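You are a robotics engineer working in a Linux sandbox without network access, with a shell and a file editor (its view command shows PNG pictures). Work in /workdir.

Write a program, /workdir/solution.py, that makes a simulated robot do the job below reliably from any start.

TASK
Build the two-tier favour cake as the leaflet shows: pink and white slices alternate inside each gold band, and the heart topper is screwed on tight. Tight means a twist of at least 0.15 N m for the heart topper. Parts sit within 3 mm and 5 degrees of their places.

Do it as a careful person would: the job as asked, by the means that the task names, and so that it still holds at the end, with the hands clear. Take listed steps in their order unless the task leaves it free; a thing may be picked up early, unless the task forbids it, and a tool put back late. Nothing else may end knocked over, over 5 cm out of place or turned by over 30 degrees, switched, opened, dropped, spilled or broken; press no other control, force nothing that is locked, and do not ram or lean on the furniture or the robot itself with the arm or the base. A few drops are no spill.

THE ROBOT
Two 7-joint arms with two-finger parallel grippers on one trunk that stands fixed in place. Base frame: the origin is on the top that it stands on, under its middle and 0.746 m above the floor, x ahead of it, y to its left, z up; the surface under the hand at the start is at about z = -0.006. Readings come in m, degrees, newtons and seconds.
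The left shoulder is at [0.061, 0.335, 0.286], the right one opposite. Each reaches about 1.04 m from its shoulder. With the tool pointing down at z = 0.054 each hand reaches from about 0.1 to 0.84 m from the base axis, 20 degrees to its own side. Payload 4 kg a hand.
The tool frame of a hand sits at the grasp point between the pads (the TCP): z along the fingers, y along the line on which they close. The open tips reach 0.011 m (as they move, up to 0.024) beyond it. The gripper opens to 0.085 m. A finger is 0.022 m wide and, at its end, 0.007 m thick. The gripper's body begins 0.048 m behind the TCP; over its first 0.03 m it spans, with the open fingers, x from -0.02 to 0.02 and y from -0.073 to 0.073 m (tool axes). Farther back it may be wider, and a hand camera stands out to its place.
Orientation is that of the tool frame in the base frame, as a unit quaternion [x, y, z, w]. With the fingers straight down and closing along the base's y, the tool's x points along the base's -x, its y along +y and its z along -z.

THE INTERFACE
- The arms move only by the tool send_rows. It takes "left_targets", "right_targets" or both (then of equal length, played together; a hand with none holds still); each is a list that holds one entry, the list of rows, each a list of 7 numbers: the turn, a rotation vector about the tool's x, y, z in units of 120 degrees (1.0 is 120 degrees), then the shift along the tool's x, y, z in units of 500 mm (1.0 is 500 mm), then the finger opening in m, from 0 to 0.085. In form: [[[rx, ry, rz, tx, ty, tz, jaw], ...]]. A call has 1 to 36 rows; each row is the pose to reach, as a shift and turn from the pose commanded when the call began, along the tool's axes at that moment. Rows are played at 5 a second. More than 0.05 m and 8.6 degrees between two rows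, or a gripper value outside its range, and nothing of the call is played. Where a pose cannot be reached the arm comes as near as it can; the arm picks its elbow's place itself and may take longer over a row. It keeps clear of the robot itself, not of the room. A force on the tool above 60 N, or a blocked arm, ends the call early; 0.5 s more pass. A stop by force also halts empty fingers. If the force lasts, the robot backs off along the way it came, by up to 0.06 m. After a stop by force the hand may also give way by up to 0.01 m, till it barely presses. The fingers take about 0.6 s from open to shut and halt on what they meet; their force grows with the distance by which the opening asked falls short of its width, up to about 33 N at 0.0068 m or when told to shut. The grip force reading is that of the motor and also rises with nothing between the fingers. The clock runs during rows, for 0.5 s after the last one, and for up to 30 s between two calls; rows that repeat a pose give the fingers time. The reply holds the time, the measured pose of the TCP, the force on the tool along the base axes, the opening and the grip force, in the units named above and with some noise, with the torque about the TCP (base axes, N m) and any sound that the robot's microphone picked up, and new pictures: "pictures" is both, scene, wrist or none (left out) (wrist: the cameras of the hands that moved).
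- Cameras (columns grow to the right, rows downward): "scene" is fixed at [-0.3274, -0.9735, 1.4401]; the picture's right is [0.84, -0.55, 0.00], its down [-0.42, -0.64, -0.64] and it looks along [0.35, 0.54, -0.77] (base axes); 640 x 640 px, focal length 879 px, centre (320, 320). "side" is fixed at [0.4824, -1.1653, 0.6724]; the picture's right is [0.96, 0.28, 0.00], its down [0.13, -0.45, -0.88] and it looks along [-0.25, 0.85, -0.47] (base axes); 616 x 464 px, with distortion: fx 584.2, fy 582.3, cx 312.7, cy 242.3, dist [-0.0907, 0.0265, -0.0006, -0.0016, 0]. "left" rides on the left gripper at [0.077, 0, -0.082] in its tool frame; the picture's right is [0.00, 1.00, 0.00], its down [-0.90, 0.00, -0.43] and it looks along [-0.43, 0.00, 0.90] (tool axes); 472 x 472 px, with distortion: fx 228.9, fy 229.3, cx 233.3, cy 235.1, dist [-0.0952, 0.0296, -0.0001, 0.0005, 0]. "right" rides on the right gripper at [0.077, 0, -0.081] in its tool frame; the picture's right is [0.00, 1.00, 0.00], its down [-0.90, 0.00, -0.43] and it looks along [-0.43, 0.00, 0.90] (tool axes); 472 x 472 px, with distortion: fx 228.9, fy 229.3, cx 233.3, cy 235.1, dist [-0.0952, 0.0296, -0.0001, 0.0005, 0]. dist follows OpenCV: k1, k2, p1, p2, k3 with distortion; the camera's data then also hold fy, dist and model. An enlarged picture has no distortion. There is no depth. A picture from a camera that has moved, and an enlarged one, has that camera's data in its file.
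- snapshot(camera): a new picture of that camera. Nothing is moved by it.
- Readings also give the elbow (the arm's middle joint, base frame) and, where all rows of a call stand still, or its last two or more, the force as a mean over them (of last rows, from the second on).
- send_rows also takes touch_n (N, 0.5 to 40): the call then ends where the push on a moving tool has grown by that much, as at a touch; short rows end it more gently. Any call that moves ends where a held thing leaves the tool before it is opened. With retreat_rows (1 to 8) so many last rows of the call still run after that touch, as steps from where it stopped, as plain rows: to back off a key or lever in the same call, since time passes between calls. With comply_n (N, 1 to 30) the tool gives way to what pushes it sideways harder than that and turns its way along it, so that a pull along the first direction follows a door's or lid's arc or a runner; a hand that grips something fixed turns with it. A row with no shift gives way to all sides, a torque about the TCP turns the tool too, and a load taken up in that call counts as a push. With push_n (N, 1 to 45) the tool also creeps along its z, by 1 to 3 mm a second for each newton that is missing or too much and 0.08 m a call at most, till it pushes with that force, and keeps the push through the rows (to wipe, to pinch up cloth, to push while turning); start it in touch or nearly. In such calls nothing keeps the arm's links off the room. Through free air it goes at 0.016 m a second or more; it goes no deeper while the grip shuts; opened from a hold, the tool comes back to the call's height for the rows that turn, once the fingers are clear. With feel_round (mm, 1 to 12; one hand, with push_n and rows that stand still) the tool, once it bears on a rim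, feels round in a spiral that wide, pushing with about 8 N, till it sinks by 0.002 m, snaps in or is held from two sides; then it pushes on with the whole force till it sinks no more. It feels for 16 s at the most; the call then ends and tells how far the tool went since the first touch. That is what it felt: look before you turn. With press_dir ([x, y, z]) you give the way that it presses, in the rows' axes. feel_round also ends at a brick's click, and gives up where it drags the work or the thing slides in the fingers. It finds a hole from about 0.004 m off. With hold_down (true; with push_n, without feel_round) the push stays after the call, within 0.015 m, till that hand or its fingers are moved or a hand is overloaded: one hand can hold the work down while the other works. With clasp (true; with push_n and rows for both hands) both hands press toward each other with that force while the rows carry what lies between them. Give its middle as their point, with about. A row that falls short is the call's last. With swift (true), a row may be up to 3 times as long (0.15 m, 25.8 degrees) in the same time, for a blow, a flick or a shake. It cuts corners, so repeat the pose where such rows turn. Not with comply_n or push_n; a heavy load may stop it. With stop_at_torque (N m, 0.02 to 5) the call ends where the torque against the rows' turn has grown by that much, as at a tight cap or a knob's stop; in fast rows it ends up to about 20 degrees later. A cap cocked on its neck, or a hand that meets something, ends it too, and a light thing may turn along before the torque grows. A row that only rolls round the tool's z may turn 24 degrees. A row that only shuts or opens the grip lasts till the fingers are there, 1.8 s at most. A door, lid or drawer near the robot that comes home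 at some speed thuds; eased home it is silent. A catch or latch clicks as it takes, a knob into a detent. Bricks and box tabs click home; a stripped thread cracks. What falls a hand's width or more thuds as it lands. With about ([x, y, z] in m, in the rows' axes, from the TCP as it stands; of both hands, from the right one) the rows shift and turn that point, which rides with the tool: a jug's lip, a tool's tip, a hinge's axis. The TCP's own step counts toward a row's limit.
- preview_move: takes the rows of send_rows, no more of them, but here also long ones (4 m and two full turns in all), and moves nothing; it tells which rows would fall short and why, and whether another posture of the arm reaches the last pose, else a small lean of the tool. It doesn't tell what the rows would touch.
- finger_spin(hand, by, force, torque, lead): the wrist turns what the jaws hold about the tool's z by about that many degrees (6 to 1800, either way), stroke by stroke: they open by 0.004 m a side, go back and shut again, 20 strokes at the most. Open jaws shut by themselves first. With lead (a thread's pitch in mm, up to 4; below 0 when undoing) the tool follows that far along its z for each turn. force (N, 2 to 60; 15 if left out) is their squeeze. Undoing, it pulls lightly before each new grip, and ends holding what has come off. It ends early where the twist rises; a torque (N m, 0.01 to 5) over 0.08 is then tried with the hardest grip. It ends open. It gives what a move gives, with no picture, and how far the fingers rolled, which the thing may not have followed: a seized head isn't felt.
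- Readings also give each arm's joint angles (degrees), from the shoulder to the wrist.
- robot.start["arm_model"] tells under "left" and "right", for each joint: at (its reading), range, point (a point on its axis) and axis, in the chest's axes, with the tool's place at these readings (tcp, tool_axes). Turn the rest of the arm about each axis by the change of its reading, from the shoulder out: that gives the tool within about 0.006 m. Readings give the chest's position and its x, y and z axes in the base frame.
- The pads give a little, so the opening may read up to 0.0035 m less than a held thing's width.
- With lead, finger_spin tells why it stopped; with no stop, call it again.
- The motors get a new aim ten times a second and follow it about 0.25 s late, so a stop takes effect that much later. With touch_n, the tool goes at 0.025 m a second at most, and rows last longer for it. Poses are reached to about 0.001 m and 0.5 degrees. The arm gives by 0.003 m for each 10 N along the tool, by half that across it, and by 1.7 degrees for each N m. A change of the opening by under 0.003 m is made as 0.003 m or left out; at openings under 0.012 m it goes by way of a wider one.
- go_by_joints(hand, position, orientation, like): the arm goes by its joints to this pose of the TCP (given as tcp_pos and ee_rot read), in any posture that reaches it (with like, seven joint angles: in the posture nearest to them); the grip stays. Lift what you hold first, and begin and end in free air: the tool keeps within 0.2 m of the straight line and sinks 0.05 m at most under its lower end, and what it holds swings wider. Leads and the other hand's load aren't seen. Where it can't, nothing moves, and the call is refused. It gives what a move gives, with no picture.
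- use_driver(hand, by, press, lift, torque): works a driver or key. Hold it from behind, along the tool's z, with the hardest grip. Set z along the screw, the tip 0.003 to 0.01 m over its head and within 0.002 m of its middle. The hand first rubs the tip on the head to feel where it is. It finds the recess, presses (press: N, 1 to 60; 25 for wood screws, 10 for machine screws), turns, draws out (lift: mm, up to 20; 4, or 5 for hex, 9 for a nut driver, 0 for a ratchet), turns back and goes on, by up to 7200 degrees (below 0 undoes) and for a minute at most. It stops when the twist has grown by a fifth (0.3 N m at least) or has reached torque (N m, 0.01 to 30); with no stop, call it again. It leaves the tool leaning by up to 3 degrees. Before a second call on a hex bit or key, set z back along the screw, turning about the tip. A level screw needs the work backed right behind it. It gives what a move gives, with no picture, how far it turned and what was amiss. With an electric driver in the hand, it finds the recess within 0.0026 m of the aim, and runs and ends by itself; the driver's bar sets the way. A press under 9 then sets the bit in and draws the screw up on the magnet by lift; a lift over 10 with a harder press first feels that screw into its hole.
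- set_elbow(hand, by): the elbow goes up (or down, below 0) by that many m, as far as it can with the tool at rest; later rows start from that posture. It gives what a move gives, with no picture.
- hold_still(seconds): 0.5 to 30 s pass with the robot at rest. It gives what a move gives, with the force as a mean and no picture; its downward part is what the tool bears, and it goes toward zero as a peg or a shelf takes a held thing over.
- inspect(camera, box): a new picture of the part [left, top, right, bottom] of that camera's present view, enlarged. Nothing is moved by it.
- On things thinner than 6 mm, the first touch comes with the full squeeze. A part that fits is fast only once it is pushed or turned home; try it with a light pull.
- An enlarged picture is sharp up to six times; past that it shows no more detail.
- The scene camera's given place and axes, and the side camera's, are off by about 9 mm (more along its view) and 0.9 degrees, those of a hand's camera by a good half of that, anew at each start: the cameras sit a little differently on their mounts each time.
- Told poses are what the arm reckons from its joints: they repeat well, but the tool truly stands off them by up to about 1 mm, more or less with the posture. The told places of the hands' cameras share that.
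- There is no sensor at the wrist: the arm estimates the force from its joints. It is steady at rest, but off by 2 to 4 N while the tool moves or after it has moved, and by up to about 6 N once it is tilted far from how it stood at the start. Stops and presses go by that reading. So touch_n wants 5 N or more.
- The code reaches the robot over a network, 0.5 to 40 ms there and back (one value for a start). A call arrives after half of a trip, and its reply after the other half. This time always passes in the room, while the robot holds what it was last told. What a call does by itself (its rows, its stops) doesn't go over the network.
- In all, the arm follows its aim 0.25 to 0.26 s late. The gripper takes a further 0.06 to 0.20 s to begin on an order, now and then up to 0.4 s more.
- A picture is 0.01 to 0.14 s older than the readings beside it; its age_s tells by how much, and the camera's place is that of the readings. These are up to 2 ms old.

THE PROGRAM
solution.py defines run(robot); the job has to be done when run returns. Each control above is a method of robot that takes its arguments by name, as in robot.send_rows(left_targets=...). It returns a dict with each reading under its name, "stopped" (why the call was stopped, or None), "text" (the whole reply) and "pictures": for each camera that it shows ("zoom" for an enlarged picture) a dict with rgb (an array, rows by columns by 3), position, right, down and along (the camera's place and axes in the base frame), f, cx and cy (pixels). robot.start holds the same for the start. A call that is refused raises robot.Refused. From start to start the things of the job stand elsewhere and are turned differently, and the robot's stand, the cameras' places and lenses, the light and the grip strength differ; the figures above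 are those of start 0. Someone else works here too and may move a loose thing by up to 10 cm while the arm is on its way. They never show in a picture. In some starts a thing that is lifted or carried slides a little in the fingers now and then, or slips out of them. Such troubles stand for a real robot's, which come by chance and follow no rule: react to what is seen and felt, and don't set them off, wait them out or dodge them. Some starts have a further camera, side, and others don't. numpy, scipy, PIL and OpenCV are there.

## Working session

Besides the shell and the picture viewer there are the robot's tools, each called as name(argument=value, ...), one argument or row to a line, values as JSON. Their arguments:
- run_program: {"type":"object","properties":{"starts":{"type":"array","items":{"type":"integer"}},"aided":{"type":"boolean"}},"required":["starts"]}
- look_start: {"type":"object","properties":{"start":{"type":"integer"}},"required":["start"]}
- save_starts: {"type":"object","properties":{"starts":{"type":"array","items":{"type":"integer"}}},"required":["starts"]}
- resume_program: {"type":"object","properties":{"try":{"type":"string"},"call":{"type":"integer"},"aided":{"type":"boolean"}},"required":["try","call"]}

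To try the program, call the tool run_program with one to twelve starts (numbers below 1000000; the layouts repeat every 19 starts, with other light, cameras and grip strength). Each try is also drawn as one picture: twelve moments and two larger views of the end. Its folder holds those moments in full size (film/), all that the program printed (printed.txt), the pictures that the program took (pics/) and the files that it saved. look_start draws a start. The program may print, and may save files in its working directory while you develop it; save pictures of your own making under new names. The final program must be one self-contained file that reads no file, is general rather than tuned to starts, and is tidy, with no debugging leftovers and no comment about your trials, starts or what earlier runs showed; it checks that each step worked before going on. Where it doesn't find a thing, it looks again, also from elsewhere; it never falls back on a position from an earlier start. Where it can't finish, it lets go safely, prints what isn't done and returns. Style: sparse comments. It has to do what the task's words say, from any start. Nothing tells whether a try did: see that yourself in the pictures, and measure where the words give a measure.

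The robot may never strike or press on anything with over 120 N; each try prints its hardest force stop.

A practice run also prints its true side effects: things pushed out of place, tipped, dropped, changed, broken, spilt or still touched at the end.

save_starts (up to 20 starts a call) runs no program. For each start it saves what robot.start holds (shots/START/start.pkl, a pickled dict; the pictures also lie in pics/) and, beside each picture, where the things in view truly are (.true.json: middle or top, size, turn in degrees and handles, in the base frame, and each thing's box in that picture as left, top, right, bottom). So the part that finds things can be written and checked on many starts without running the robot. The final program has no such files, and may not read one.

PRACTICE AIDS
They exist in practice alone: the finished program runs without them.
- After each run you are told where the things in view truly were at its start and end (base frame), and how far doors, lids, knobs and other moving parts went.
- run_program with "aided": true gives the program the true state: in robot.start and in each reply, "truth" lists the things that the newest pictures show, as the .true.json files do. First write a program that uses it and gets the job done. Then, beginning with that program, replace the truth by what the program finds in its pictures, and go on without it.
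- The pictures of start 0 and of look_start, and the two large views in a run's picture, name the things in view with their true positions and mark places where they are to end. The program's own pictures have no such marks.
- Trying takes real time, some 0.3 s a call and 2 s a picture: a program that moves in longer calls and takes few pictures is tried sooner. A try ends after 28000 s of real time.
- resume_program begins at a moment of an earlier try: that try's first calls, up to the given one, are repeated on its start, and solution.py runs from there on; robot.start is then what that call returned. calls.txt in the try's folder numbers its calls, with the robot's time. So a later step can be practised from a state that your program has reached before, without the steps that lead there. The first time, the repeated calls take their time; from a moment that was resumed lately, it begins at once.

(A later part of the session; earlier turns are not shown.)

```bash
cd /workdir/dev; wc -l src/*.py; cat src/a_geometry.py src/c_arm.py
```

```text
  313 src/a_geometry.py
  491 src/b_vision.py
  182 src/c_arm.py
   89 src/d_plan.py
  793 src/e_job.py
 1868 total
"""Builds the two-tier favour cake, guided by the two hand cameras."""
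from collections import Counter
from contextlib import suppress
from copy import copy
from dataclasses import dataclass, replace
from functools import cache
from itertools import islice, product

import cv2
import numpy as np
from scipy import ndimage
from scipy.optimize import linear_sum_assignment
from scipy.spatial.transform import Rotation

MM = 0.001
DEG = np.pi / 180
UP = np.array([0.0, 0.0, 1.0])


# ---------------------------------------------------------------- poses

def pose(p=(0, 0, 0), rot=(0, 0, 0)):
    T = np.eye(4)
    T[:3, :3] = Rotation.from_rotvec(rot).as_matrix()
    T[:3, 3] = p
    return T


def shift(x=0.0, y=0.0, z=0.0):
    return pose((x, y, z))


def spin(angle):
    return pose(rot=(0, 0, angle))


def inv(T):
    out = np.eye(4)
    out[:3, :3] = T[:3, :3].T
    out[:3, 3] = -T[:3, :3].T @ T[:3, 3]
    return out


def apply(T, points):
    return np.asarray(points) @ T[:3, :3].T + T[:3, 3]


def rotvec(T):
    return Rotation.from_matrix(T[:3, :3]).as_rotvec()


def heading(T):
    return np.arctan2(T[1, 0], T[0, 0])


def lean(T):
    return np.arccos(np.clip(T[2, 2], -1, 1))


def wrap(angle, period=2 * np.pi):
    return (angle + period / 2) % period - period / 2


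def apart(A, B):
    return np.linalg.norm(A[:2, 3] - B[:2, 3])


def unit(v):
    return v / np.linalg.norm(v, axis=-1, keepdims=True)


def circle(radius, count):
    a = np.arange(count) * 2 * np.pi / count
    return radius * np.stack([np.cos(a), np.sin(a)], 1)


def at_height(xy, z):
    return np.c_[xy, np.full(len(xy), z)]


# ---------------------------------------------------------------- shapes

TOP, SIDE, FOOT, STRIPE = range(4)


class Shape:
    """Convex blocks, for hiding and clearance, and the edges that a camera sees of them."""

    def __init__(self):
        self.blocks = []
        self.cloud = np.zeros((0, 3))
        self.edges = np.zeros((0, 13))  # point, tangent, the two faces' normals, sort
        self.barrels = []

    def block(self, polygon, z0, z1, frame=np.eye(4)):
        polygon = np.asarray(polygon, float)
        side = np.roll(polygon, -1, 0) - polygon
        normals = at_height(unit(np.c_[side[:, 1], -side[:, 0]]), 0)
        offsets = np.r_[(normals[:, :2] * polygon).sum(1), z1, -z0]
        turned = np.vstack([normals, UP, -UP]) @ frame[:3, :3].T
        self.blocks.append(np.c_[turned, -offsets - turned @ frame[:3, 3]])
        levels = np.linspace(z0, z1, 2 + int((z1 - z0) / (12 * MM)))
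        outline = np.vstack([polygon, (polygon + side / 2)[np.linalg.norm(side, axis=1) > 15 * MM]])
        self.cloud = np.vstack([self.cloud] + [apply(frame, at_height(outline, z)) for z in levels])
        return normals

    def box(self, x, y, z):
        self.block([(x[0], y[0]), (x[1], y[0]), (x[1], y[1]), (x[0], y[1])], *z)
        return self

    def add_edges(self, points, tangents, face_a, face_b, sort, frame=np.eye(4)):
        turned = [np.broadcast_to(v, points.shape) @ frame[:3, :3].T for v in (tangents, face_a, face_b)]
        rows = np.column_stack([apply(frame, points), *turned, np.full(len(points), sort)])
        self.edges = np.vstack([self.edges, rows])

    def rim(self, radius, z, sort, face=UP, hole=False):
        out = at_height(circle(-1.0 if hole else 1.0, int(20 + radius / MM)), 0)
        points = out * (-radius if hole else radius) + z * UP
        self.add_edges(points, np.cross(UP, out), face, out, sort)

    def prism(self, polygon, z0, z1, frame=np.eye(4), sorts=(TOP, FOOT), stripe=None):
        polygon = np.asarray(polygon, float)
        normals = self.block(polygon, z0, z1, frame)
        for a, b, out, before in zip(polygon, np.roll(polygon, -1, 0), normals, np.roll(normals, 1, 0)):
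            count = max(2, int(np.linalg.norm(b - a) / (2.2 * MM)))
            xy = a + (b - a) * (np.arange(count)[:, None] + 0.5) / count
            along = np.cross(UP, out)
            self.add_edges(at_height(xy, z1), along, UP, out, sorts[0], frame)
            self.add_edges(at_height(xy, z0), along, -UP, out, sorts[1], frame)
            if stripe:
                self.add_edges(at_height(xy[::2], stripe[0]) + 0.3 * MM * out, -along, out, out, STRIPE)
                self.add_edges(at_height(xy[1::2], stripe[1]), along, out, out, STRIPE)
            if out @ before < 0.7 and z1 - z0 > 10 * MM:
                points = np.r_[a, 0] + np.linspace(z0 + 2 * MM, z1 - 2 * MM, 10)[:, None] * UP
                self.add_edges(points, UP, out, before, SIDE, frame)
        return self

    def cylinder(self, radius, z0, z1, hole=0.0, foot=True, top=TOP):
        outer = circle(radius, 12 if radius < 20 * MM else 24 if hole else 32)
        if hole:
            inner = outer * (hole + 0.15 * MM) / radius
            for i in range(len(outer)):
                self.block([inner[i - 1], outer[i - 1], outer[i], inner[i]], z0, z1)
        else:
            self.block(outer, z0, z1)
        for r in {radius, hole} - {0.0}:
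            self.rim(r, z1, top, UP, r == hole)
            if foot:
                self.rim(r, z0, FOOT, -UP, r == hole)
        if z1 - z0 > 12 * MM and radius < 20 * MM:
            self.barrels.append((radius, z0, z1))
        self.cloud = np.unique(self.cloud, axis=0)
        return self

    def outline(self, eye):
        """The edges that face a camera at eye: points, tangents and sorts."""
        e = self.edges
        sight = unit(eye - e[:, :3])
        a, b = (sight * e[:, 6:9]).sum(1), (sight * e[:, 9:12]).sum(1)
        bore = (e[:, :2] * e[:, 9:11]).sum(1) < 0
        keep = np.maximum(a, b) > np.where(bore, 0, np.take([0.05, 0.08, 0.08, 0.08], e[:, 12].astype(int)))
        rows = [e[keep][:, [0, 1, 2, 3, 4, 5, 12]]]
        for radius, z0, z1 in self.barrels:
            distance = np.hypot(eye[0], eye[1])
            if distance > 1.5 * radius:
                for sign in (-1, 1):
                    angle = np.arctan2(eye[1], eye[0]) + sign * np.arccos(radius / distance)
                    line = np.tile([radius * np.cos(angle), radius * np.sin(angle), 0, 0, 0, 1, SIDE],
                                   (int((z1 - z0) / (3.5 * MM)), 1))
                    line[:, 2] = np.linspace(z0 + 2 * MM, z1 - 2 * MM, len(line))
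                    rows.append(line)
        rows = np.vstack(rows)
        return rows[:, :3], rows[:, 3:6], rows[:, 6]


class Solids:
    """Shapes at their poses, to test sight lines and clearance against."""

    def __init__(self, placed):
        blocks = [block @ inv(T) for shape, T in placed for block in shape.blocks]
        self.planes = np.vstack(blocks) if blocks else np.array([[0, 0, 1.0, 10.0]])
        self.first = np.cumsum([0] + [len(b) for b in blocks[:-1]])

    def distance(self, points):
        outside = points @ self.planes[:, :3].T + self.planes[:, 3]
        return np.maximum.reduceat(outside, self.first, axis=1).min(1)

    def hide(self, points, eye):
        sight = eye - points
        start = points + 1.5 * MM * unit(sight)
        outside = start @ self.planes[:, :3].T + self.planes[:, 3] + 0.2 * MM
        rate = sight @ self.planes[:, :3].T + 1e-12
        t = -outside / rate
        enter = np.maximum.reduceat(np.where(rate < 0, t, 0), self.first, axis=1)
        leave = np.minimum.reduceat(np.where(rate > 0, t, 1), self.first, axis=1)
        return (enter < leave).any(1)


@dataclass(eq=False)
class Kind:
    name: str
    shape: Shape
    height: float  # of the face that it is known by
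    radius: float  # of its footprint
    period: float  # the turn after which it looks the same; 0 if round
    rose_at: float = 0.0  # from the rod to a slice's rose, which is its origin


ROD_TOP = 153 * MM
THREAD_LENGTH = 11 * MM
ROSE_HEIGHT = 16 * MM


def slice_kind(name, outer, tip_width, half_angle, height, rose_at, rose_radius):
    angles = np.linspace(-half_angle, half_angle, 7)
    arc = outer * np.stack([np.cos(angles), np.sin(angles)], 1)
    polygon = np.vstack([(13 * MM, -tip_width / 2), arc, (13 * MM, tip_width / 2)]) - (rose_at, 0)
    shape = Shape().prism(polygon, 0, height, stripe=(0.62 * height, 0.8 * height))
    shape.block(circle(rose_radius + 0.2 * MM, 12), height, height + ROSE_HEIGHT)
    return Kind(name, shape, height, 0.85 * np.linalg.norm(polygon, axis=1).mean(), 2 * np.pi, rose_at)


def pillar_kind(name, height):
    return Kind(name, Shape().cylinder(12 * MM, 0, height, hole=4.5 * MM), height, 12 * MM, 0)


def band_kind(name, inner, outer, height):
    return Kind(name, Shape().cylinder(outer, 0, height, hole=inner), height, (inner + outer) / 2, 0)


def topper_kind():
    half = np.array([(2, 21), (14, 32.5), (16.6, 36.3), (17.5, 40.5), (16.5, 44.5), (13.9, 47.4), (10.1, 48.9),
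                     (6.2, 48.7)]) * MM
    shape = Shape().cylinder(13.45 * MM, 0, 16 * MM)
    shape.prism(np.vstack([half, half[::-1] * (-1, 1)]), -2.9 * MM, 2.9 * MM, pose(rot=(np.pi / 2, 0, 0)),
                sorts=(SIDE, SIDE))
    shape.edges = shape.edges[(abs(shape.edges[:, 0]) > 6 * MM) | (shape.edges[:, 2] < 45 * MM)]
    return Kind("heart topper", shape, 48.5 * MM, 15 * MM, np.pi)


BOARD = Kind("cake board", Shape().cylinder(92 * MM, 0, 12 * MM, foot=False)
             .cylinder(80.6 * MM, 12 * MM, 16 * MM, foot=False)
             .cylinder(3.8 * MM, 16 * MM, ROD_TOP - 1 * MM, foot=False, top=FOOT), 16 * MM, 92 * MM, 0)
PLATE = Kind("tier plate", Shape().cylinder(62 * MM, 0, 5 * MM, foot=False)
             .cylinder(52.8 * MM, 5 * MM, 8 * MM, foot=False)
             .cylinder(12 * MM, 8 * MM, 23 * MM, hole=4.5 * MM, foot=False), 8 * MM, 62 * MM, 0)
LONG_PILLAR = pillar_kind("long pillar", 66 * MM)
SHORT_PILLAR = pillar_kind("short pillar", 36 * MM)
LARGE_BAND = band_kind("large band", 81.7 * MM, 84.5 * MM, 20 * MM)
SMALL_BAND = band_kind("small band", 53.8 * MM, 56.6 * MM, 18 * MM)
LARGE_SLICE = slice_kind("large slice", 79.5 * MM, 9.9 * MM, 22.2 * DEG, 42 * MM, 53.5 * MM, 11 * MM)
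SMALL_SLICE = slice_kind("small slice", 51.5 * MM, 14.2 * MM, 29.55 * DEG, 32 * MM, 34.8 * MM, 9.4 * MM)
TOPPER = topper_kind()
SLICES = (LARGE_SLICE, SMALL_SLICE)
BANDS = (LARGE_BAND, SMALL_BAND)
PILLARS = (LONG_PILLAR, SHORT_PILLAR)
KINDS = (BOARD, PLATE, *BANDS, *SLICES, *PILLARS, TOPPER)


@dataclass(eq=False)
class Part:
    kind: Kind
    T: np.ndarray
    colour: str = ""
    match: float = 0.0
    in_hand: bool = False

    def __str__(self):
        return f"{self.colour} {self.kind.name}".strip()

    def lies(self):
        return lean(self.T) > 30 * DEG

    def leans(self):
        return lean(self.T) > 3 * DEG


def resting(kind, down):
    """The pose, about the origin, in which a part lies on the table with that direction of its own pointing down."""
    T = pose(rot=Rotation.align_vectors([-UP], [unit(np.array(down, float))])[0].as_rotvec())
    cloud = apply(T, kind.shape.cloud)
    return shift(*-cloud[:, :2].mean(0), -cloud[:, 2].min()) @ T


def ways_to_lie(kind):
    if kind in SLICES:
        return [resting(kind, down) for down in (*kind.shape.blocks[0][[0, 7], :3], (1, 0, 0))]
    if kind is TOPPER:
        return [resting(kind, (np.sin(roll * DEG), np.cos(roll * DEG), tip))
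                for roll, tip in ((0, 0), (0, 0.3), (22, 0.1), (-22, 0.1), (45, 0), (-45, 0), (75, -0.1), (-75, -0.1))]
    return [resting(kind, (1, 0, 0))] if kind in PILLARS else []


def tip_reach(opening):
    return np.sqrt((57.1 * MM) ** 2 - (opening / 2 - 5 * MM) ** 2) - 32.4 * MM


@cache
def hand_shape(opening, spare=0.0, wrist=True):
    """The hand in the tool frame; without the wrist, just what its own camera sees of it."""
    shape, tip, y = Shape(), tip_reach(opening) / MM, opening / MM / 2
    boxes = [((-20, 20), (-40, 40), (-80, -48))]
    for s in (-1, 1):
        boxes += [((-11, 11), (s * y, s * (y + 7.2)), (tip - 40, tip)),
                  ((-11, 11), (s * y, s * (y + 14.5)), (tip - 40, tip - 6.5)),
                  ((-14, 14), (s * min(y, 20), s * (y + 30)), (tip - 52, tip - 35)),
                  ((-20, 20), (s * min(y, 20), s * min(y + 53, 76)), (-80, tip - 50))]
    if wrist:
        boxes += [((-55, 97), (-28, 28), (-115, -82)), ((-40, 40), (-42, 42), (-115, -80)),
                  ((-55, 85), (-56, 56), (-330, -115))]
    for box in boxes:
        shape.box(*(np.sort(box) * MM + (-spare, spare)))
    return shape


# ---------------------------------------------------------------- arms

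OPEN = 85 * MM
WRIST = (0, 0, -0.31)
UPPER_ARM = 0.421
REST_JOINTS = [-55, 12, -10, 95, 0, 73, 45]
TIGHTEST_FOLD = 0.26  # from the wrist to the shoulder
NO_FLIP = 0.35  # from the wrist to an elbow straight over the shoulder, where the arm may flip round


class Trouble(Exception):
    """A step that did not work."""


def tool_pose(point, facing, tilt=0.0):
    """Fingers down and the camera side toward facing; a tilt leans the wrist away from that side."""
    return shift(*point) @ spin(facing - np.pi) @ pose(rot=(0, np.pi + tilt, 0))


def from_above(tool):
    return tool[2, 2] < -0.52 and abs(tool[2, 1]) < 0.3


def raised(T, by):
    return shift(z=by) @ T


def between(A, B, step, turn=8 * DEG):
    """Poses on the straight way from A to B, without A."""
    D = inv(A) @ B
    count = int(max(np.linalg.norm(D[:3, 3]) / step, np.linalg.norm(rotvec(D)) / turn)) + 1
    return [A @ pose(D[:3, 3] * k / count, rotvec(D) * k / count) for k in range(1, count + 1)]


class Arm:
    def __init__(self, robot, name):
        self.robot, self.name, self.side = robot, name, 1 if name == "left" else -1
        start, model = robot.start, robot.start["arm_model"][name]
        self.shoulder = np.add(model["point"][1], start["chest position"])
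        self.note(start)
        self.aim = self.T
        self.lens = start["pictures"][name]
        tool = pose(self.T[:3, 3], Rotation.from_matrix(np.transpose(model["tool_axes"])).as_rotvec())
        self.mount = inv(tool) @ camera_pose(self.lens)
        self.eye, self.table, self.opening = np.eye(4), -6 * MM, OPEN
        self.rest = tool_pose((0.33, 0.6 * self.side, 0.3), 0)

    def note(self, reply):
        self.reply = reply
        self.T = pose(self.reading("tcp_pos"), Rotation.from_quat(self.reading("ee_rot")).as_rotvec())
        self.width = float(self.reading("grip_width"))

    def reading(self, name):
        return np.array(self.reply[f"{self.name}_{name}"])

    def polar(self, T):
        """Distance and bearing of a tool pose from the shoulder, and the wrist's twist there."""
        x, y = T[:2, 3] - self.shoulder[:2]
        bearing = np.arctan2(y, x)
        near = -self.side * self.reading("joint angles")[6] * DEG if T is self.aim else 0.0
        return np.array([np.hypot(x, y), bearing, near + wrap(heading(T) - bearing - near)])

    def route(self, A, B, height):
        """Up from A, round the shoulder at that height without winding the wrist past its end, and down to B."""
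        a, b = self.polar(A), self.polar(B)
        upright = [shift(z=-T[2, 3]) @ spin(-heading(T)) @ shift(*-T[:2, 3]) @ T for T in (A, B)]
        tilt = rotvec(inv(upright[0]) @ upright[1])
        z0, z1 = max(A[2, 3], height), max(B[2, 3], height)
        count = 2 + int(np.abs(b - a) @ (12, 6, 1.6))
        path = []
        for k in np.linspace(0, 1, count):
            radius, bearing, twist = a + k * (b - a)
            x, y = self.shoulder[:2] + radius * np.array([np.cos(bearing), np.sin(bearing)])
            T = shift(x, y, z0 + k * (z1 - z0)) @ spin(bearing + twist) @ upright[0] @ pose(rot=k * tilt)
            out, across, z = apply(spin(-bearing), apply(T, WRIST) - self.shoulder)
            cramped = max(TIGHTEST_FOLD ** 2 - z ** 2, NO_FLIP ** 2 - (UPPER_ARM - z) ** 2) - across ** 2
            wider = max(np.sqrt(cramped) - out, 0) if cramped > 0 and 0 < k < 1 else 0
            path.append(shift(wider * np.cos(bearing), wider * np.sin(bearing)) @ T)
        return path + [B]

    def rows(self, start, path):
        rows, last = [], np.zeros(3)
        for D in (inv(start) @ T for T in path):
            turn = rotvec(D)
            last = min(turn, turn - 2 * np.pi * unit(turn + 1e-12), key=lambda t: np.linalg.norm(t - last))
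            rows.append([float(v) for v in (*last / (120 * DEG), *D[:3, 3] / 0.5, self.opening)])
        return {f"{self.name}_targets": [rows]}

    def reaches(self, path):
        return "fall short" not in self.robot.preview_move(**self.rows(self.aim, path))["text"]

    def strain(self, T):
        """How awkward a tool pose is for this arm; 10 or more if it is out of the question."""
        wrist = apply(T, WRIST) - self.shoulder
        x, y, z = apply(T, ((0.097, 0, -0.082), (-0.055, 0, -0.082), (0, 0.076, -0.05), (0, -0.076, -0.05))).T
        excess = [(abs(self.polar(T)[2]) / DEG - 120) / 17,
                  (TIGHTEST_FOLD + 0.01 - np.linalg.norm(wrist)) / 0.008,
                  (np.linalg.norm(wrist) - 0.6) / 0.035,
                  (NO_FLIP + 0.03 - np.linalg.norm(wrist - UPPER_ARM * UP)) / 0.03,
                  (-self.side * T[1, 3] - 0.02) / 0.12,
                  ((x - 0.35 * z - np.maximum(abs(y) - 0.3, 0)).max() - 0.46) / 0.035,  # the leaflet stands ahead
                  (0.095 - np.hypot(x - self.shoulder[0], abs(y) - abs(self.shoulder[1])).min()) / 0.005,
                  (0.12 - T[0, 3]) / 0.05]
        return (np.maximum(excess, 0) ** 2).sum()

    def flipped(self):
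        """Whether the shoulder or the wrist has swung over into its mirror posture."""
        shoulder, wrist = self.reading("joint angles")[[0, 4]]
        return max(abs(shoulder + self.side * self.polar(self.T)[1] / DEG), abs(wrist)) > 100

    def lift_elbow(self):
        """Brings the elbow back toward the upright plane through shoulder and wrist."""
        across = unit(np.cross(UP, apply(self.T, WRIST) - self.shoulder))
        if abs((self.reading("elbow") - self.shoulder) @ across) > 0.07:
            with suppress(self.robot.Refused):
                self.note(self.robot.set_elbow(hand=self.name, by=0.3))
                self.aim = self.T

    def unwind(self):
        """Goes to rest, and there into the plain posture."""
        self.play(self.route(self.aim, self.rest, self.rest[2, 3]), step=0.03)
        with suppress(self.robot.Refused):
            self.note(self.robot.go_by_joints(hand=self.name, position=self.rest[:3, 3].tolist(), like=REST_JOINTS,
                                              orientation=Rotation.from_matrix(self.rest[:3, :3]).as_quat().tolist()))
            self.aim = self.T

    def play(self, path, step=0.04, turn=8 * DEG, rest=1, **options):
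        """Follows the path; returns why it was stopped on the way, if it was."""
        poses = [T for A, B in zip([self.aim] + path, path) for T in between(A, B, step, turn)] + path[-1:] * rest
        while poses:
            far = [i for i, T in enumerate(poses) if np.linalg.norm(rotvec(inv(self.aim) @ T)) > 160 * DEG]
            count = min([36, len(poses)] + far * ("push_n" not in options))
            self.note(self.robot.send_rows(**self.rows(self.aim, poses[:count]), **options))
            if self.reply["stopped"]:
                self.aim = self.T
                return self.reply["stopped"]
            self.aim, poses = poses[count - 1], poses[count:]
        # The joints stick a little, so one reading is only partly trusted to show a lasting offset.
        error = inv(self.aim) @ self.T
        trust = 0.4 if np.linalg.norm(error[:3, 3]) < 2.5 * MM else 0.9
        self.aim = self.aim @ pose(trust * error[:3, 3], 0.4 * rotvec(error))
        return None

    def expect(self, goal, stop):
        if stop or np.linalg.norm(self.T[:3, 3] - goal[:3, 3]) > 6 * MM:
            self.aim = self.T
            raise Trouble(f"the {self.name} hand did not get there ({stop or 'out of reach'})")

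    def move(self, *path, **options):
        self.expect(path[-1], self.play(list(path), **options))

    def ease(self, goal, step, force):
        """Goes there gently, and on after a touch as long as that gains way; tells how much is left."""
        left = np.inf
        for _ in range(5):
            if not self.play([goal], step=step, touch_n=force):
                return 0.0
            left, before = np.linalg.norm(self.T[:3, 3] - goal[:3, 3]), left
            if left < 2 * MM or left > before - 1 * MM:
                break
        return left

    def set_jaws(self, opening):
        self.opening = float(np.clip(opening, 0, OPEN))
        self.note(self.robot.send_rows(**self.rows(self.aim, [self.aim] * 2)))

    def view(self):
        return View(self.robot.snapshot(camera=self.name)["pictures"][self.name], self.mount, self.eye, self.width)

    def zoom(self, *parts, margin=8 * MM):
        """An enlarged view that holds these parts."""
        wide = View(self.lens, self.mount, self.eye, self.width)
        wide.tool = self.T
        wide.aim(self.mount @ self.eye)
        points = np.vstack([apply(p.T, p.kind.shape.cloud) for p in parts])
        uv = np.clip(wide.project(points), 0, wide.size)
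        half = min(max(np.ptp(uv, axis=0).max() / 2 + margin * wide.scale(points.mean(0)), 40), wide.size.min() / 2)
        middle = np.clip((uv.min(0) + uv.max(0)) / 2, half, wide.size - half)
        reply = self.robot.inspect(camera=self.name, box=[int(v) for v in (*middle - half, *middle + half)])
        return View(reply["pictures"]["zoom"], self.mount, self.eye, self.width)
```

```bash
cd /workdir/dev; cat src/d_plan.py
```

```text
# ---------------------------------------------------------------- grips

@dataclass
class Handle:
    """Where a kind of part is taken: its width there, how low the pads may go, and how far aside."""
    width: float
    floor: float
    tilts: tuple
    facings: tuple = (0,)
    aside: float = 0.0
    cost: float = 0.0


TILTS = (0, -10, 10, -18, 18, -27, 27, -36, 36, -45, 45, -54, 54, -72, 72, -90, 90)
ROSE_FACINGS = tuple(np.arange(16) * 22.5)
HANDLES = {
    LARGE_SLICE: [Handle(18.6 * MM, 45 * MM, TILTS, ROSE_FACINGS)],
    SMALL_SLICE: [Handle(16 * MM, 35 * MM, TILTS, ROSE_FACINGS)],
    LONG_PILLAR: [Handle(23 * MM, 45 * MM, TILTS)],
    SHORT_PILLAR: [Handle(23 * MM, 15 * MM, TILTS)],
    PLATE: [Handle(23 * MM, 10.5 * MM, TILTS[:7])],
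    LARGE_BAND: [Handle(2 * MM, 7.5 * MM, TILTS[:5], (0, 180), LARGE_BAND.radius)],
    SMALL_BAND: [Handle(2 * MM, 5 * MM, TILTS[:11], (0, 180), SMALL_BAND.radius)],
    TOPPER: [Handle(6 * MM, 26 * MM, TILTS, (0, 180)), Handle(34 * MM, 28 * MM, TILTS[1:], (90, 270), cost=1),
             Handle(26 * MM, 2.5 * MM, (57.5, *TILTS[11:]), (45, 67, 90, 112, 135, 225, 247, 270, 292, 315))],
}
ROOM_TO_LEAVE = 5 * MM


@dataclass(eq=False)
class Grip:
    G: np.ndarray  # the tool in the part's frame
    width: float
    tilt: float
    cost: float


@cache
def grips(kind):
    """The hand tilts about the pad's lowest corner, which moves in under the handle as it does."""
    found = []
    for handle in HANDLES[kind]:
        for facing, tilt in product(np.radians(handle.facings), np.radians(handle.tilts)):
            corner, inward = np.sign(tilt) * 11 * MM, 11.5 * MM * abs(tilt)
            if kind not in SLICES and 40 * DEG < abs(tilt):  # so that the tips clear the table when the part lies
                inward = min(inward, (20 - 22 * np.cos(tilt)) * MM)
            G = (tool_pose((0, handle.aside, handle.floor), facing) @ shift(x=np.sign(tilt) * inward - corner)
                 @ pose(rot=(0, tilt, 0)) @ shift(corner, 0, -tip_reach(handle.width)))
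            cost = handle.cost + min((tilt / (25 * DEG)) ** 2, 4)
            if kind in SLICES:
                G = shift(x=3 * MM * np.cos(facing) ** 2 * max(1 - abs(tilt) / (30 * DEG), 0)) @ G
                cost += 2.5 * np.sin(facing) ** 2 + 0.5 * (np.cos(facing) < 0)
            found.append(Grip(G, handle.width, tilt, cost))
    return found


def cloud_of(parts):
    return np.vstack([np.zeros((0, 3))] + [apply(p.T, p.kind.shape.cloud) for p in parts])


def clearance(solids, T, cloud):
    """The gap between solids, held at pose T, and a cloud of points."""
    near = cloud[np.linalg.norm(cloud[:, :2] - T[:2, 3], axis=1) < 0.2]
    return solids.distance(apply(inv(T), near)).min() if len(near) else 1.0


@cache
def hand_solids(opening):
    return Solids([(hand_shape(opening), np.eye(4))])


def alike_poses(part):
    """The poses that put a part in the very same space."""
    poses = [part.T]
    if part.kind in PILLARS and part.lies():
        poses.append(part.T @ pose((0, 0, part.kind.height), (np.pi, 0, 0)))
    return poses if part.kind.period else [T @ spin(a) for T in poses for a in np.arange(24) * 15 * DEG]


@dataclass
class Plan:
    cost: float
    arm: Arm
    grip: Grip
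    part: Part
    start: np.ndarray
    goal: np.ndarray
```

```bash
cd /workdir/dev; sed -n 1,420p src/e_job.py
```

```text
# ---------------------------------------------------------------- the job

LOOKOUTS = (((0.30, 0.38, 0.25), -90, 0), ((0.40, 0.22, 0.24), -165, 10), ((0.32, 0.06, 0.24), -135, -5),
            ((0.24, 0.08, 0.26), 0, -5), ((0.28, 0.32, 0.26), 10, 0), ((0.33, 0.18, 0.26), 80, 15))
STOCK = {(BOARD, "white"): 1, (LONG_PILLAR, "white"): 1, (LARGE_BAND, "gold"): 1, (LARGE_SLICE, "pink"): 4,
         (LARGE_SLICE, "white"): 4, (PLATE, "white"): 1, (SHORT_PILLAR, "pink"): 1, (SMALL_BAND, "gold"): 1,
         (SMALL_SLICE, "pink"): 3, (SMALL_SLICE, "white"): 3, (TOPPER, "red"): 1}
STEPS = (LONG_PILLAR, LARGE_BAND, LARGE_SLICE, PLATE, SHORT_PILLAR, SMALL_BAND, SMALL_SLICE, TOPPER)
SEAT_HEIGHT = dict(zip((BOARD, *STEPS), np.array([0, 17, 13.5, 17, 83, 106, 87, 90, 142]) * MM))
FLOOR = {LARGE_SLICE: BOARD, SMALL_SLICE: PLATE}
# How a part rests that has just missed its seat: mm outward, mm upward, degrees of outward dip.
PERCH = {LARGE_SLICE: (8, 11, -17), SMALL_SLICE: (8, 11, -25), SMALL_BAND: (30, 5, 22), TOPPER: (0, 4, 0)}
HOVER = 70 * MM
CLEAR_OF_HEART = 48 * MM
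SNUG = 0.3  # N m; well over what is asked, as the reading wanders
FREE_STROKES = 5  # then a longer one seats the topper without a pause
GIVES_WAY = 0.5 * MM  # after a touch
HOPELESS = 14
PATIENCE = 9


class Job:
    def __init__(self, robot):
        self.robot = robot
        self.arms = Arm(robot, "left"), Arm(robot, "right")
        self.loose, self.cake, self.area, self.tried = [], [], None, Counter()
        self.held, self.held_width, self.came_from = None, 0.0, []
        self.H = np.eye(4)  # the held part in the tool frame
        self.cake_lost, self.tight, self.tries = False, False, 0
        self.turned = table_turn(robot.start["pictures"]["scene"])  # the leaflet has pink at twelve o'clock

    # ---- what is where

    def others(self, *parts):
        return [p for p in self.loose + self.cake if p not in parts]

    def in_hand(self):
        return [self.held] if self.held else []

    def built(self, kind):
        return [p for p in self.cake if p.kind is kind]

    def lacking(self, kind, colour):
        return STOCK[kind, colour] - sum(p.kind is kind and p.colour == colour for p in self.others())

    def adopt(self, parts):
        """Takes the parts into account; where that makes one too many, the least certain goes."""
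        for part in sorted(parts, key=lambda p: -p.match):
            group = self.cake if part.kind is BOARD else self.loose
            if not any(overlap(part, p) for p in self.others()):
                group.append(part)
                if self.lacking(part.kind, part.colour) < 0:
                    alike = [p for p in group if str(p) == str(part)]
                    group.remove(min(alike, key=lambda p: p.match - 0.05 * (p is part)))

    def refresh(self, view):
        """Forgets the loose parts that are no longer where they were, and looks for all that is lacking."""
        for part in list(self.loose):
            if apart(part.T, view.T) < 0.25:
                match, shown = fit([view], [replace(part)], self.others(part), freedom(part, 2, 0.5), (3, 2, 1.5))
                if shown > 0.7 and match < 0.45:
                    self.loose.remove(part)
        kinds = {kind for kind, colour in STOCK if self.lacking(kind, colour)}
        kinds |= {p.kind for p in self.loose if p.match < 0.8}
        self.adopt(detect(view, self.arm.table, [k for k in KINDS if k in kinds], self.others()))

    def look_from(self, lookout, higher=0.0):
        (x, y, z), facing, tilt = lookout
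        self.arm.opening = OPEN
        self.travel(tool_pose((x, self.arm.side * y, z + higher), self.arm.side * facing * DEG, tilt * DEG))
        return self.arm.view()

    def survey(self):
        for arm in self.arms:
            self.use(arm)
            views = []
            for higher in (0, 0.03):
                views += [self.look_from(lookout, higher) for lookout in LOOKOUTS]
                arm.eye, table, parts, agreement = calibrate(views, arm.mount, arm.table)
                if agreement > 0.6:
                    break
            if agreement < 0.45:
                raise Trouble(f"the {arm.name} camera could not be calibrated")
            self.set_level(table - arm.table)
            arm.table = table
            self.adopt([p for p in parts if p.match > 0.7])
            for view in views:
                view.aim(arm.mount @ arm.eye)
                self.refresh(view)
        self.search(0.03)
        if not self.cake:
            raise Trouble("no cake board is in sight")
        self.area = cv2.convexHull(cloud_of(self.others())[:, :2].astype(np.float32))
        for arm in self.arms:
            self.use(arm)
            self.feel_level()

    def feel_level(self):
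        """Touches the board, as pictures hardly tell a lower table from a camera that sits higher."""
        arm, board = self.arm, self.cake[0]
        bearing, arm.opening = arm.polar(board.T)[1], 15 * MM
        point = board.T[:3, 3] + apply(spin(bearing), (72 * MM, 0, BOARD.height + tip_reach(arm.opening)))
        self.travel(tool_pose(point + 10 * MM * UP, bearing))
        for _ in range(3):
            touched = arm.play([tool_pose(point - 7 * MM * UP, bearing)], step=1 * MM, touch_n=6)
            error = arm.T[2, 3] - point[2] - GIVES_WAY
            if touched and abs(error) < 5 * MM:
                arm.eye = inv(arm.mount) @ shift(z=-error) @ arm.mount @ arm.eye
                arm.table += error
                self.set_level(error)
                break
        arm.move(raised(arm.aim, 10 * MM))

    def search(self, higher=0.0):
        """Looks round till every part is accounted for; doubtful finds count only if nothing better turns up."""
        doubtful, surveyed = [], self.area is not None
        for arm, lookout in product(sorted(self.arms, key=lambda a: a is not self.arm), LOOKOUTS):
            if self.cake_lost or any(self.lacking(*sort) for sort in STOCK):
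                self.use(arm)
                view = self.look_from(lookout, higher)
                self.cake_lost = self.cake_lost and self.place_cake(view, afresh=True) < 0.5
                self.refresh(view)
                for sort in STOCK:
                    if surveyed and self.lacking(*sort):
                        doubtful += self.strays(view, *sort)
                self.adopt([p for p in doubtful if p.match > 0.9 and self.lacking(p.kind, p.colour)])
        for kind, colour in STOCK:
            if surveyed and not self.cake_lost and self.lacking(kind, colour) and kind is self.undone()[0]:
                doubtful += self.strays_on_cake(kind, colour)
        self.adopt([p for p in doubtful if p.match > 0.7 and self.lacking(p.kind, p.colour)])

    def strays(self, view, kind, colour):
        """What may be a lacking part, toppled on the table, each checked in an enlarged view."""
        known = self.others()
        found = detect_toppled(view, self.arm.table, kind, colour, known, self.area)
        for part in found:
            part.match, _ = fit([self.arm.zoom(part)], [part], known, freedom(part, 2, 0.5), (2, 1.5, 1, 1))
        return found

    def strays_on_cake(self, kind, colour):
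        """What may be a lacking part that has come down on the cake."""
        wide, close = zip(*[(self.arm.view(), self.arm.zoom(*self.cake)) for _ in self.stand_over()])
        seats = [self.seat(kind, turn) for turn in np.arange(36) * 10 * DEG]
        seats = [T for T in seats if all(apart(T, p.T) > 20 * MM for p in self.built(kind))]
        out, up, dip = PERCH.get(kind, (0, 0, 0))
        perches = [T @ pose((out * MM, 0, up * MM), (0, dip * DEG, 0)) for T in seats]
        return detect_on_cake(wide, close, kind, colour, self.cake, seats + perches)

    def stand_over(self):
        """Holds the camera over the cake, first on one side and then on the other."""
        top = raised(self.cake[0].T, 0.233 if self.built(PLATE) else 0.2)
        self.use(min(self.arms, key=lambda arm: arm.polar(top)[0] + 0.1 * (arm is not self.arm)))
        self.arm.opening = OPEN
        for twist in (-75 * DEG, 75 * DEG):
            self.travel(tool_pose(top[:3, 3], self.arm.polar(top)[1] + twist))
            yield

    def on_cake(self, T):
        return apart(T, self.cake[0].T) < BOARD.radius - 10 * MM

    def set_level(self, by):
        for part in self.others():
            part.T = raised(part.T, by)

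    def measure(self, part, reach=3, rise=0.8):
        """Finds a resting part exactly, in an enlarged view."""
        best = fit_resting(self.arm.zoom(part), part, self.others(part), reach, rise)
        if best.match < 0.5:
            if part in self.loose:
                self.loose.remove(part)
            raise Trouble(f"the {part} is not where it was")
        part.T = best.T

    def measure_held(self):
        """Finds how the part sits in the hand now; tells whether it has slid."""
        part = self.held
        if not self.holding():
            raise Trouble(f"the {part} has slipped out")
        part.T = self.arm.T @ self.H
        view = self.arm.zoom(part, margin=12 * MM)
        best = fit_held(view, replace(part, T=view.tool @ self.H), self.cake if part.kind in BANDS else [])
        if best.match < 0.55:
            raise Trouble(f"the {part} sits badly in the hand")
        slide = inv(view.tool @ self.H) @ best.T
        part.T, self.H = best.T, inv(view.tool) @ best.T
        return np.linalg.norm(slide[:3, 3]) > 1.8 * MM or np.linalg.norm(rotvec(slide)) > 1.8 * DEG

    def bring(self, T):
        """Carries the held part to T, and sees that it is there."""
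        self.travel(self.carrying(T))
        for _ in range(3):
            if not self.measure_held():
                break
            self.arm.move(self.carrying(T), step=6 * MM, turn=3 * DEG)

    def place_cake(self, view, afresh=False):
        """Fits all that is built to the view, from where it stood or from wherever the view suggests."""
        board, table = self.cake[0], self.arm.table
        spots, fits = [board.T] + [shift(x, y) @ board.T for x, y in circle(3 * MM, 6)], []
        for kind, level in ((BOARD, 0), (LARGE_BAND, SEAT_HEIGHT[LARGE_BAND])):
            if afresh and self.built(kind):
                spots += guesses(view, kind, table + level, table_colour(view, table))
        for spot in spots:
            cake = [replace(p, T=shift(*np.r_[spot[:2, 3], table] - board.T[:3, 3]) @ p.T) for p in self.cake]
            hiding = [p for p in cake if p.kind.period] + self.loose + self.in_hand()
            match, shown = fit([view], [p for p in cake if not p.kind.period], hiding, freedom(board, 3, 0.1),
                               (4, 4, 3, 2, 1.5, 1, 1))
            if spot is board.T or match > max(fits[0][0] + 0.15, 0.5) and shown > 0.08:
                fits.append((match, cake[0].T[:3, 3] - board.T[:3, 3]))
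                if match > 0.6 and not afresh:
                    break
        match, moved = max(fits, key=lambda f: f[0])
        for part in self.cake:
            part.T = shift(*moved) @ part.T
        return match

    def measure_cake(self, kinds):
        """Finds the cake exactly, and then its built parts of these kinds."""
        view = self.arm.zoom(*self.cake)
        matches = [self.place_cake(view)]
        for part in (p for p in self.cake if p.kind in kinds):
            hiding = self.others(part) + self.in_hand()
            matches.append(fit([view], [part], hiding, freedom(part, 0.7, 0.1), (1.5, 1.5, 1, 1))[0] - 0.1)
        if max(matches) < 0.5:
            self.cake_lost = self.place_cake(self.arm.view(), afresh=True) < 0.5
            raise Trouble("the board is not where it was")

    def holding(self):
        return self.held is not None and self.arm.width > 0.4 * self.held_width

    def seat(self, kind, turn):
        """Where a part belongs on the cake, turned that way about the rod."""
        upper = kind in (SMALL_BAND, SMALL_SLICE)
        guides = self.built(PLATE if upper else BOARD)
        if kind in SLICES:
            guides += self.built(SMALL_BAND if upper else LARGE_BAND)
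        x, y = np.mean([p.T[:2, 3] for p in guides], axis=0)
        T = shift(x, y, self.cake[0].T[2, 3] + SEAT_HEIGHT[kind]) @ spin(turn)
        return T @ shift(x=kind.rose_at + 0.4 * MM) if kind in SLICES else T

    def seats(self, kind, colour):
        count, first, step = (2 * STOCK[kind, colour], colour == "white", 2) if kind in SLICES else (24, 0, 1)
        return [self.seat(kind, self.turned + k * 2 * np.pi / count) for k in range(first, count, step)]

    def free_seats(self, kind, colour):
        return [T for T in self.seats(kind, colour) if all(apart(T, p.T) > 15 * MM for p in self.built(kind))]

    def free_spots(self, part, goals, rest=np.eye(4)):
        """Poses on the table at which a part may wait for a better grip: those from which the goals are handiest."""
        others, solids = self.others(part), Solids([(part.kind.shape, rest)])
        cloud, places = cloud_of(others), []
        for x, y in product(np.arange(0.14, 0.41, 0.02), np.arange(-0.44, 0.45, 0.02)):
            T = shift(x, y, self.arm.table)
            room = cv2.pointPolygonTest(self.area, (x, y), True) - part.kind.radius - 10 * MM
            if room > 0 and not any(overlap(replace(part, T=T), p) for p in others):
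                gap = min(clearance(solids, T @ spin(a), cloud) for a in np.arange(8) * 45 * DEG)
                strain = min(arm.strain(tool_pose((x, y, 0.1), arm.polar(T)[1])) for arm in self.arms)
                if gap > 6 * MM:
                    places.append((strain + apart(T, part.T) - 30 * min(gap, 40 * MM), T))
        chosen = []
        for _, T in sorted(places, key=lambda place: place[0]):
            if all(apart(T, other) > 50 * MM for other in chosen):
                chosen.append(T)
        spots = [T @ spin(a) @ rest for T in chosen[:6] for a in np.arange(12) * 30 * DEG]
        efforts = np.round([self.effort(replace(part, T=T), goals) for T in spots], 1)
        return [spots[i] for i in np.argsort(efforts, kind="stable")[:30] if efforts[i] < HOPELESS] or spots

    # ---- moving

    def switch(self, arm):
        self.set_level(arm.table - self.arm.table)
        self.arm = arm

    def park(self, arm):
        if apart(arm.aim, arm.rest) > 0.02:
            self.switch(arm)
            self.travel(arm.rest)

    def use(self, arm):
        self.park(next(other for other in self.arms if other is not arm))
        self.switch(arm)
        if arm.flipped():
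            arm.unwind()
        else:
            arm.lift_elbow()

    def travel(self, goal):
        """Goes there; if the arm flips round on the way, it is set right and goes once more."""
        arm, step = self.arm, 0.03 if self.held else 0.045
        stop = arm.play(self.way_to(goal), step=step, rest=2)
        if not stop and arm.flipped() and any(abs(arm.reading("joint angles")[[0, 4]]) > (140, 100)):
            arm.aim = arm.T
            arm.unwind()
            stop = arm.play(self.way_to(goal), step=step, rest=2)
        arm.expect(goal, stop)

    def way_to(self, goal):
        """A path over the top of everything, and no higher."""
        arm, load = self.arm, [(self.held.kind.shape, self.H)] if self.held else []
        placed = [(hand_shape(round(w, 3)), np.eye(4)) for w in (arm.width, max(arm.width, arm.opening))] + load
        body = np.vstack([apply(T, shape.cloud) for shape, T in placed])
        hang = -min((body @ T[2, :3]).min() for T in (arm.aim, goal))
        solids, cloud = Solids(placed), cloud_of(self.others())
        for height in arm.table + hang + np.arange(80 if self.cake else 180, 215, 12) * MM:
            path = arm.route(arm.aim, goal, height)
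            tall = cloud[cloud[:, 2] > height - hang - 15 * MM]
            if all(clearance(solids, T, tall) > 14 * MM for A, B in zip(path, path[1:-1])
                   for T in [A] + between(A, B, 0.015)):
                break
        return path

    def options(self, part, goals):
        """The ways to take a part to one of the goals that leave the fingers room, easiest first."""
        kind, plans = part.kind, []
        cloud, starts = cloud_of(self.others(part)), alike_poses(part)
        to_cake = self.on_cake(goals[0])
        carry = goals[0][2, 3] + HOVER if kind in SLICES or not to_cake else self.arm.table + ROD_TOP + 15 * MM

        def ends(arm, grip, poses, room):
            """The poses at which the hand fits with that grip, each with the strain of it."""
            tools = [(T @ grip.G, T) for T in poses]
            strains = [(max(arm.strain(raised(tool, z)) for z in (0, max(carry - T[2, 3], HOVER))), tool, T)
                       for tool, T in tools if from_above(tool)]
            fitting = ((strain, T) for strain, tool, T in sorted(strains, key=lambda s: s[0])
                       if strain < 10 and self.fits(grip.width + room, tool, cloud))
            return list(islice(fitting, 4))

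        # Grips are looked at from the cheapest on, and only as far as plans are asked for.
        ways = [(grip.cost + 0.2 * (arm is not self.arm) + 0.4 * self.tried[arm, grip], arm, grip)
                for arm, grip in product(self.arms, grips(kind)) if not (kind is TOPPER and to_cake and grip.tilt)]
        for cost, arm, grip in sorted(ways, key=lambda way: way[0]) + [(np.inf, None, None)]:
            plans.sort(key=lambda plan: plan.cost)
            while plans and plans[0].cost <= min(cost, HOPELESS):
                yield plans.pop(0)
            if takes := arm and ends(arm, grip, starts, self.room_to_take(part)):
                plans += [Plan(cost + a + b, arm, grip, part, start, goal)
                          for (a, start), (b, goal) in product(takes, ends(arm, grip, goals, ROOM_TO_LEAVE))]

    def room_to_take(self, part):
        return 7 * MM if part.kind in SLICES and self.on_cake(part.T) else 11 * MM

    def fits(self, opening, tool, cloud, gap=1.5 * MM):
        """Whether the hand keeps clear of the table, of these points and of what stands round the work."""
        opening, table = round(opening, 3), self.arm.table
        low = [p[:2].tolist() for p in apply(tool, ((0.097, 0, -0.11), (-0.055, 0, -0.11))) if p[2] < table + 0.085]
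        return (from_above(tool) and apply(tool, hand_shape(opening).cloud)[:, 2].min() > table + gap
                and all(cv2.pointPolygonTest(self.area, xy, True) > -10 * MM for xy in low)
                and clearance(hand_solids(opening), tool, cloud) > gap)

    def effort(self, part, goals):
        return next((plan.cost for plan in self.options(part, goals)), HOPELESS)

    def plan(self, part, goals):
        """The easiest of these ways that the arm confirms it can reach."""
        beyond, table = set(), self.arm.table
        for plan in self.options(part, goals):
            arm, take, leave = plan.arm, plan.start @ plan.grip.G, plan.goal @ plan.grip.G
            ends = [(arm, plan.grip, id(T)) for T in (plan.start, plan.goal)]
            if len(beyond) > 20:
                break
            if beyond.isdisjoint(ends):
                if arm is not self.arm or not beyond:
                    self.use(arm)
                there = arm.route(arm.aim, take, take[2, 3] + HOVER)
                if arm.reaches(there + arm.route(take, leave, 0.2)):
                    part.T, plan.goal = (raised(T, arm.table - table) for T in (plan.start, plan.goal))
                    return plan
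                beyond.add(ends[arm.reaches(there)])
        return None

    def errands(self, parts):
        """Parts with their seats, in the order to try; slices are paired off, the most awkward pair first."""
        kind, pairs = parts[0].kind, []
        for colour in {p.colour for p in parts} if kind in SLICES else ():
            alike, seats = [p for p in parts if p.colour == colour], self.free_seats(kind, colour)
            costs = np.array([[self.effort(part, [seat]) for seat in seats] for part in alike])
            pairs += [(costs[i, j], alike[i], [seats[j]]) for i, j in zip(*linear_sum_assignment(costs ** 2))]
        return ([pair[1:] for pair in sorted(pairs, key=lambda pair: -pair[0])]
                + [(part, self.free_seats(kind, part.colour)) for part in parts])

    def grasp(self, part, grip):
        arm = self.arm
        self.tried[arm, grip] += 1
        arm.opening = grip.width + self.room_to_take(part)
        self.travel(raised(part.T @ grip.G, HOVER))
        self.refresh(arm.view())
        if part not in self.loose:
            raise Trouble(f"the {part} has been moved")
        planned = part.T
        self.measure(part, 4)
        if np.linalg.norm(rotvec(inv(planned) @ part.T)) > 15 * DEG:
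            raise Trouble(f"the {part} has been turned")
        fingertips = apply(part.T @ grip.G, [(x, 0, tip_reach(grip.width)) for x in (-11 * MM, 11 * MM)])
        across = (part.T @ grip.G)[:3, 1]
        clear = (cloud_of([part])[:, 2].max() - fingertips[:, 2].min()) * (UP - across * across[2])
        arm.move(shift(*clear + 4 * MM * UP) @ part.T @ grip.G, step=0.02, rest=2)
        self.measure(part)
        arm.move(shift(*clear) @ part.T @ grip.G, part.T @ grip.G, step=4 * MM, touch_n=8)
        arm.set_jaws(0)
        if abs(arm.width - grip.width) > 3.5 * MM:
            raise Trouble(f"the fingers missed the {part}")
        self.loose.remove(part)
        self.held, self.H, self.held_width, self.came_from = part, inv(arm.T) @ part.T, grip.width, [part.T]

    def pick(self, part, grip):
        self.grasp(part, grip)
        self.arm.move(raised(self.arm.aim, 30 * MM), step=8 * MM, rest=2)
        self.measure_held()

    def carrying(self, T):
        """The tool pose that puts the held part at T."""
        return T @ inv(self.H)

    def let_go(self):
        arm, part, self.held = self.arm, self.held, None
        arm.set_jaws(CLEAR_OF_HEART if part and part.kind is TOPPER else arm.width + ROOM_TO_LEAVE)
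        arm.play([raised(arm.aim, 20 * MM)], step=8 * MM, rest=0)
```

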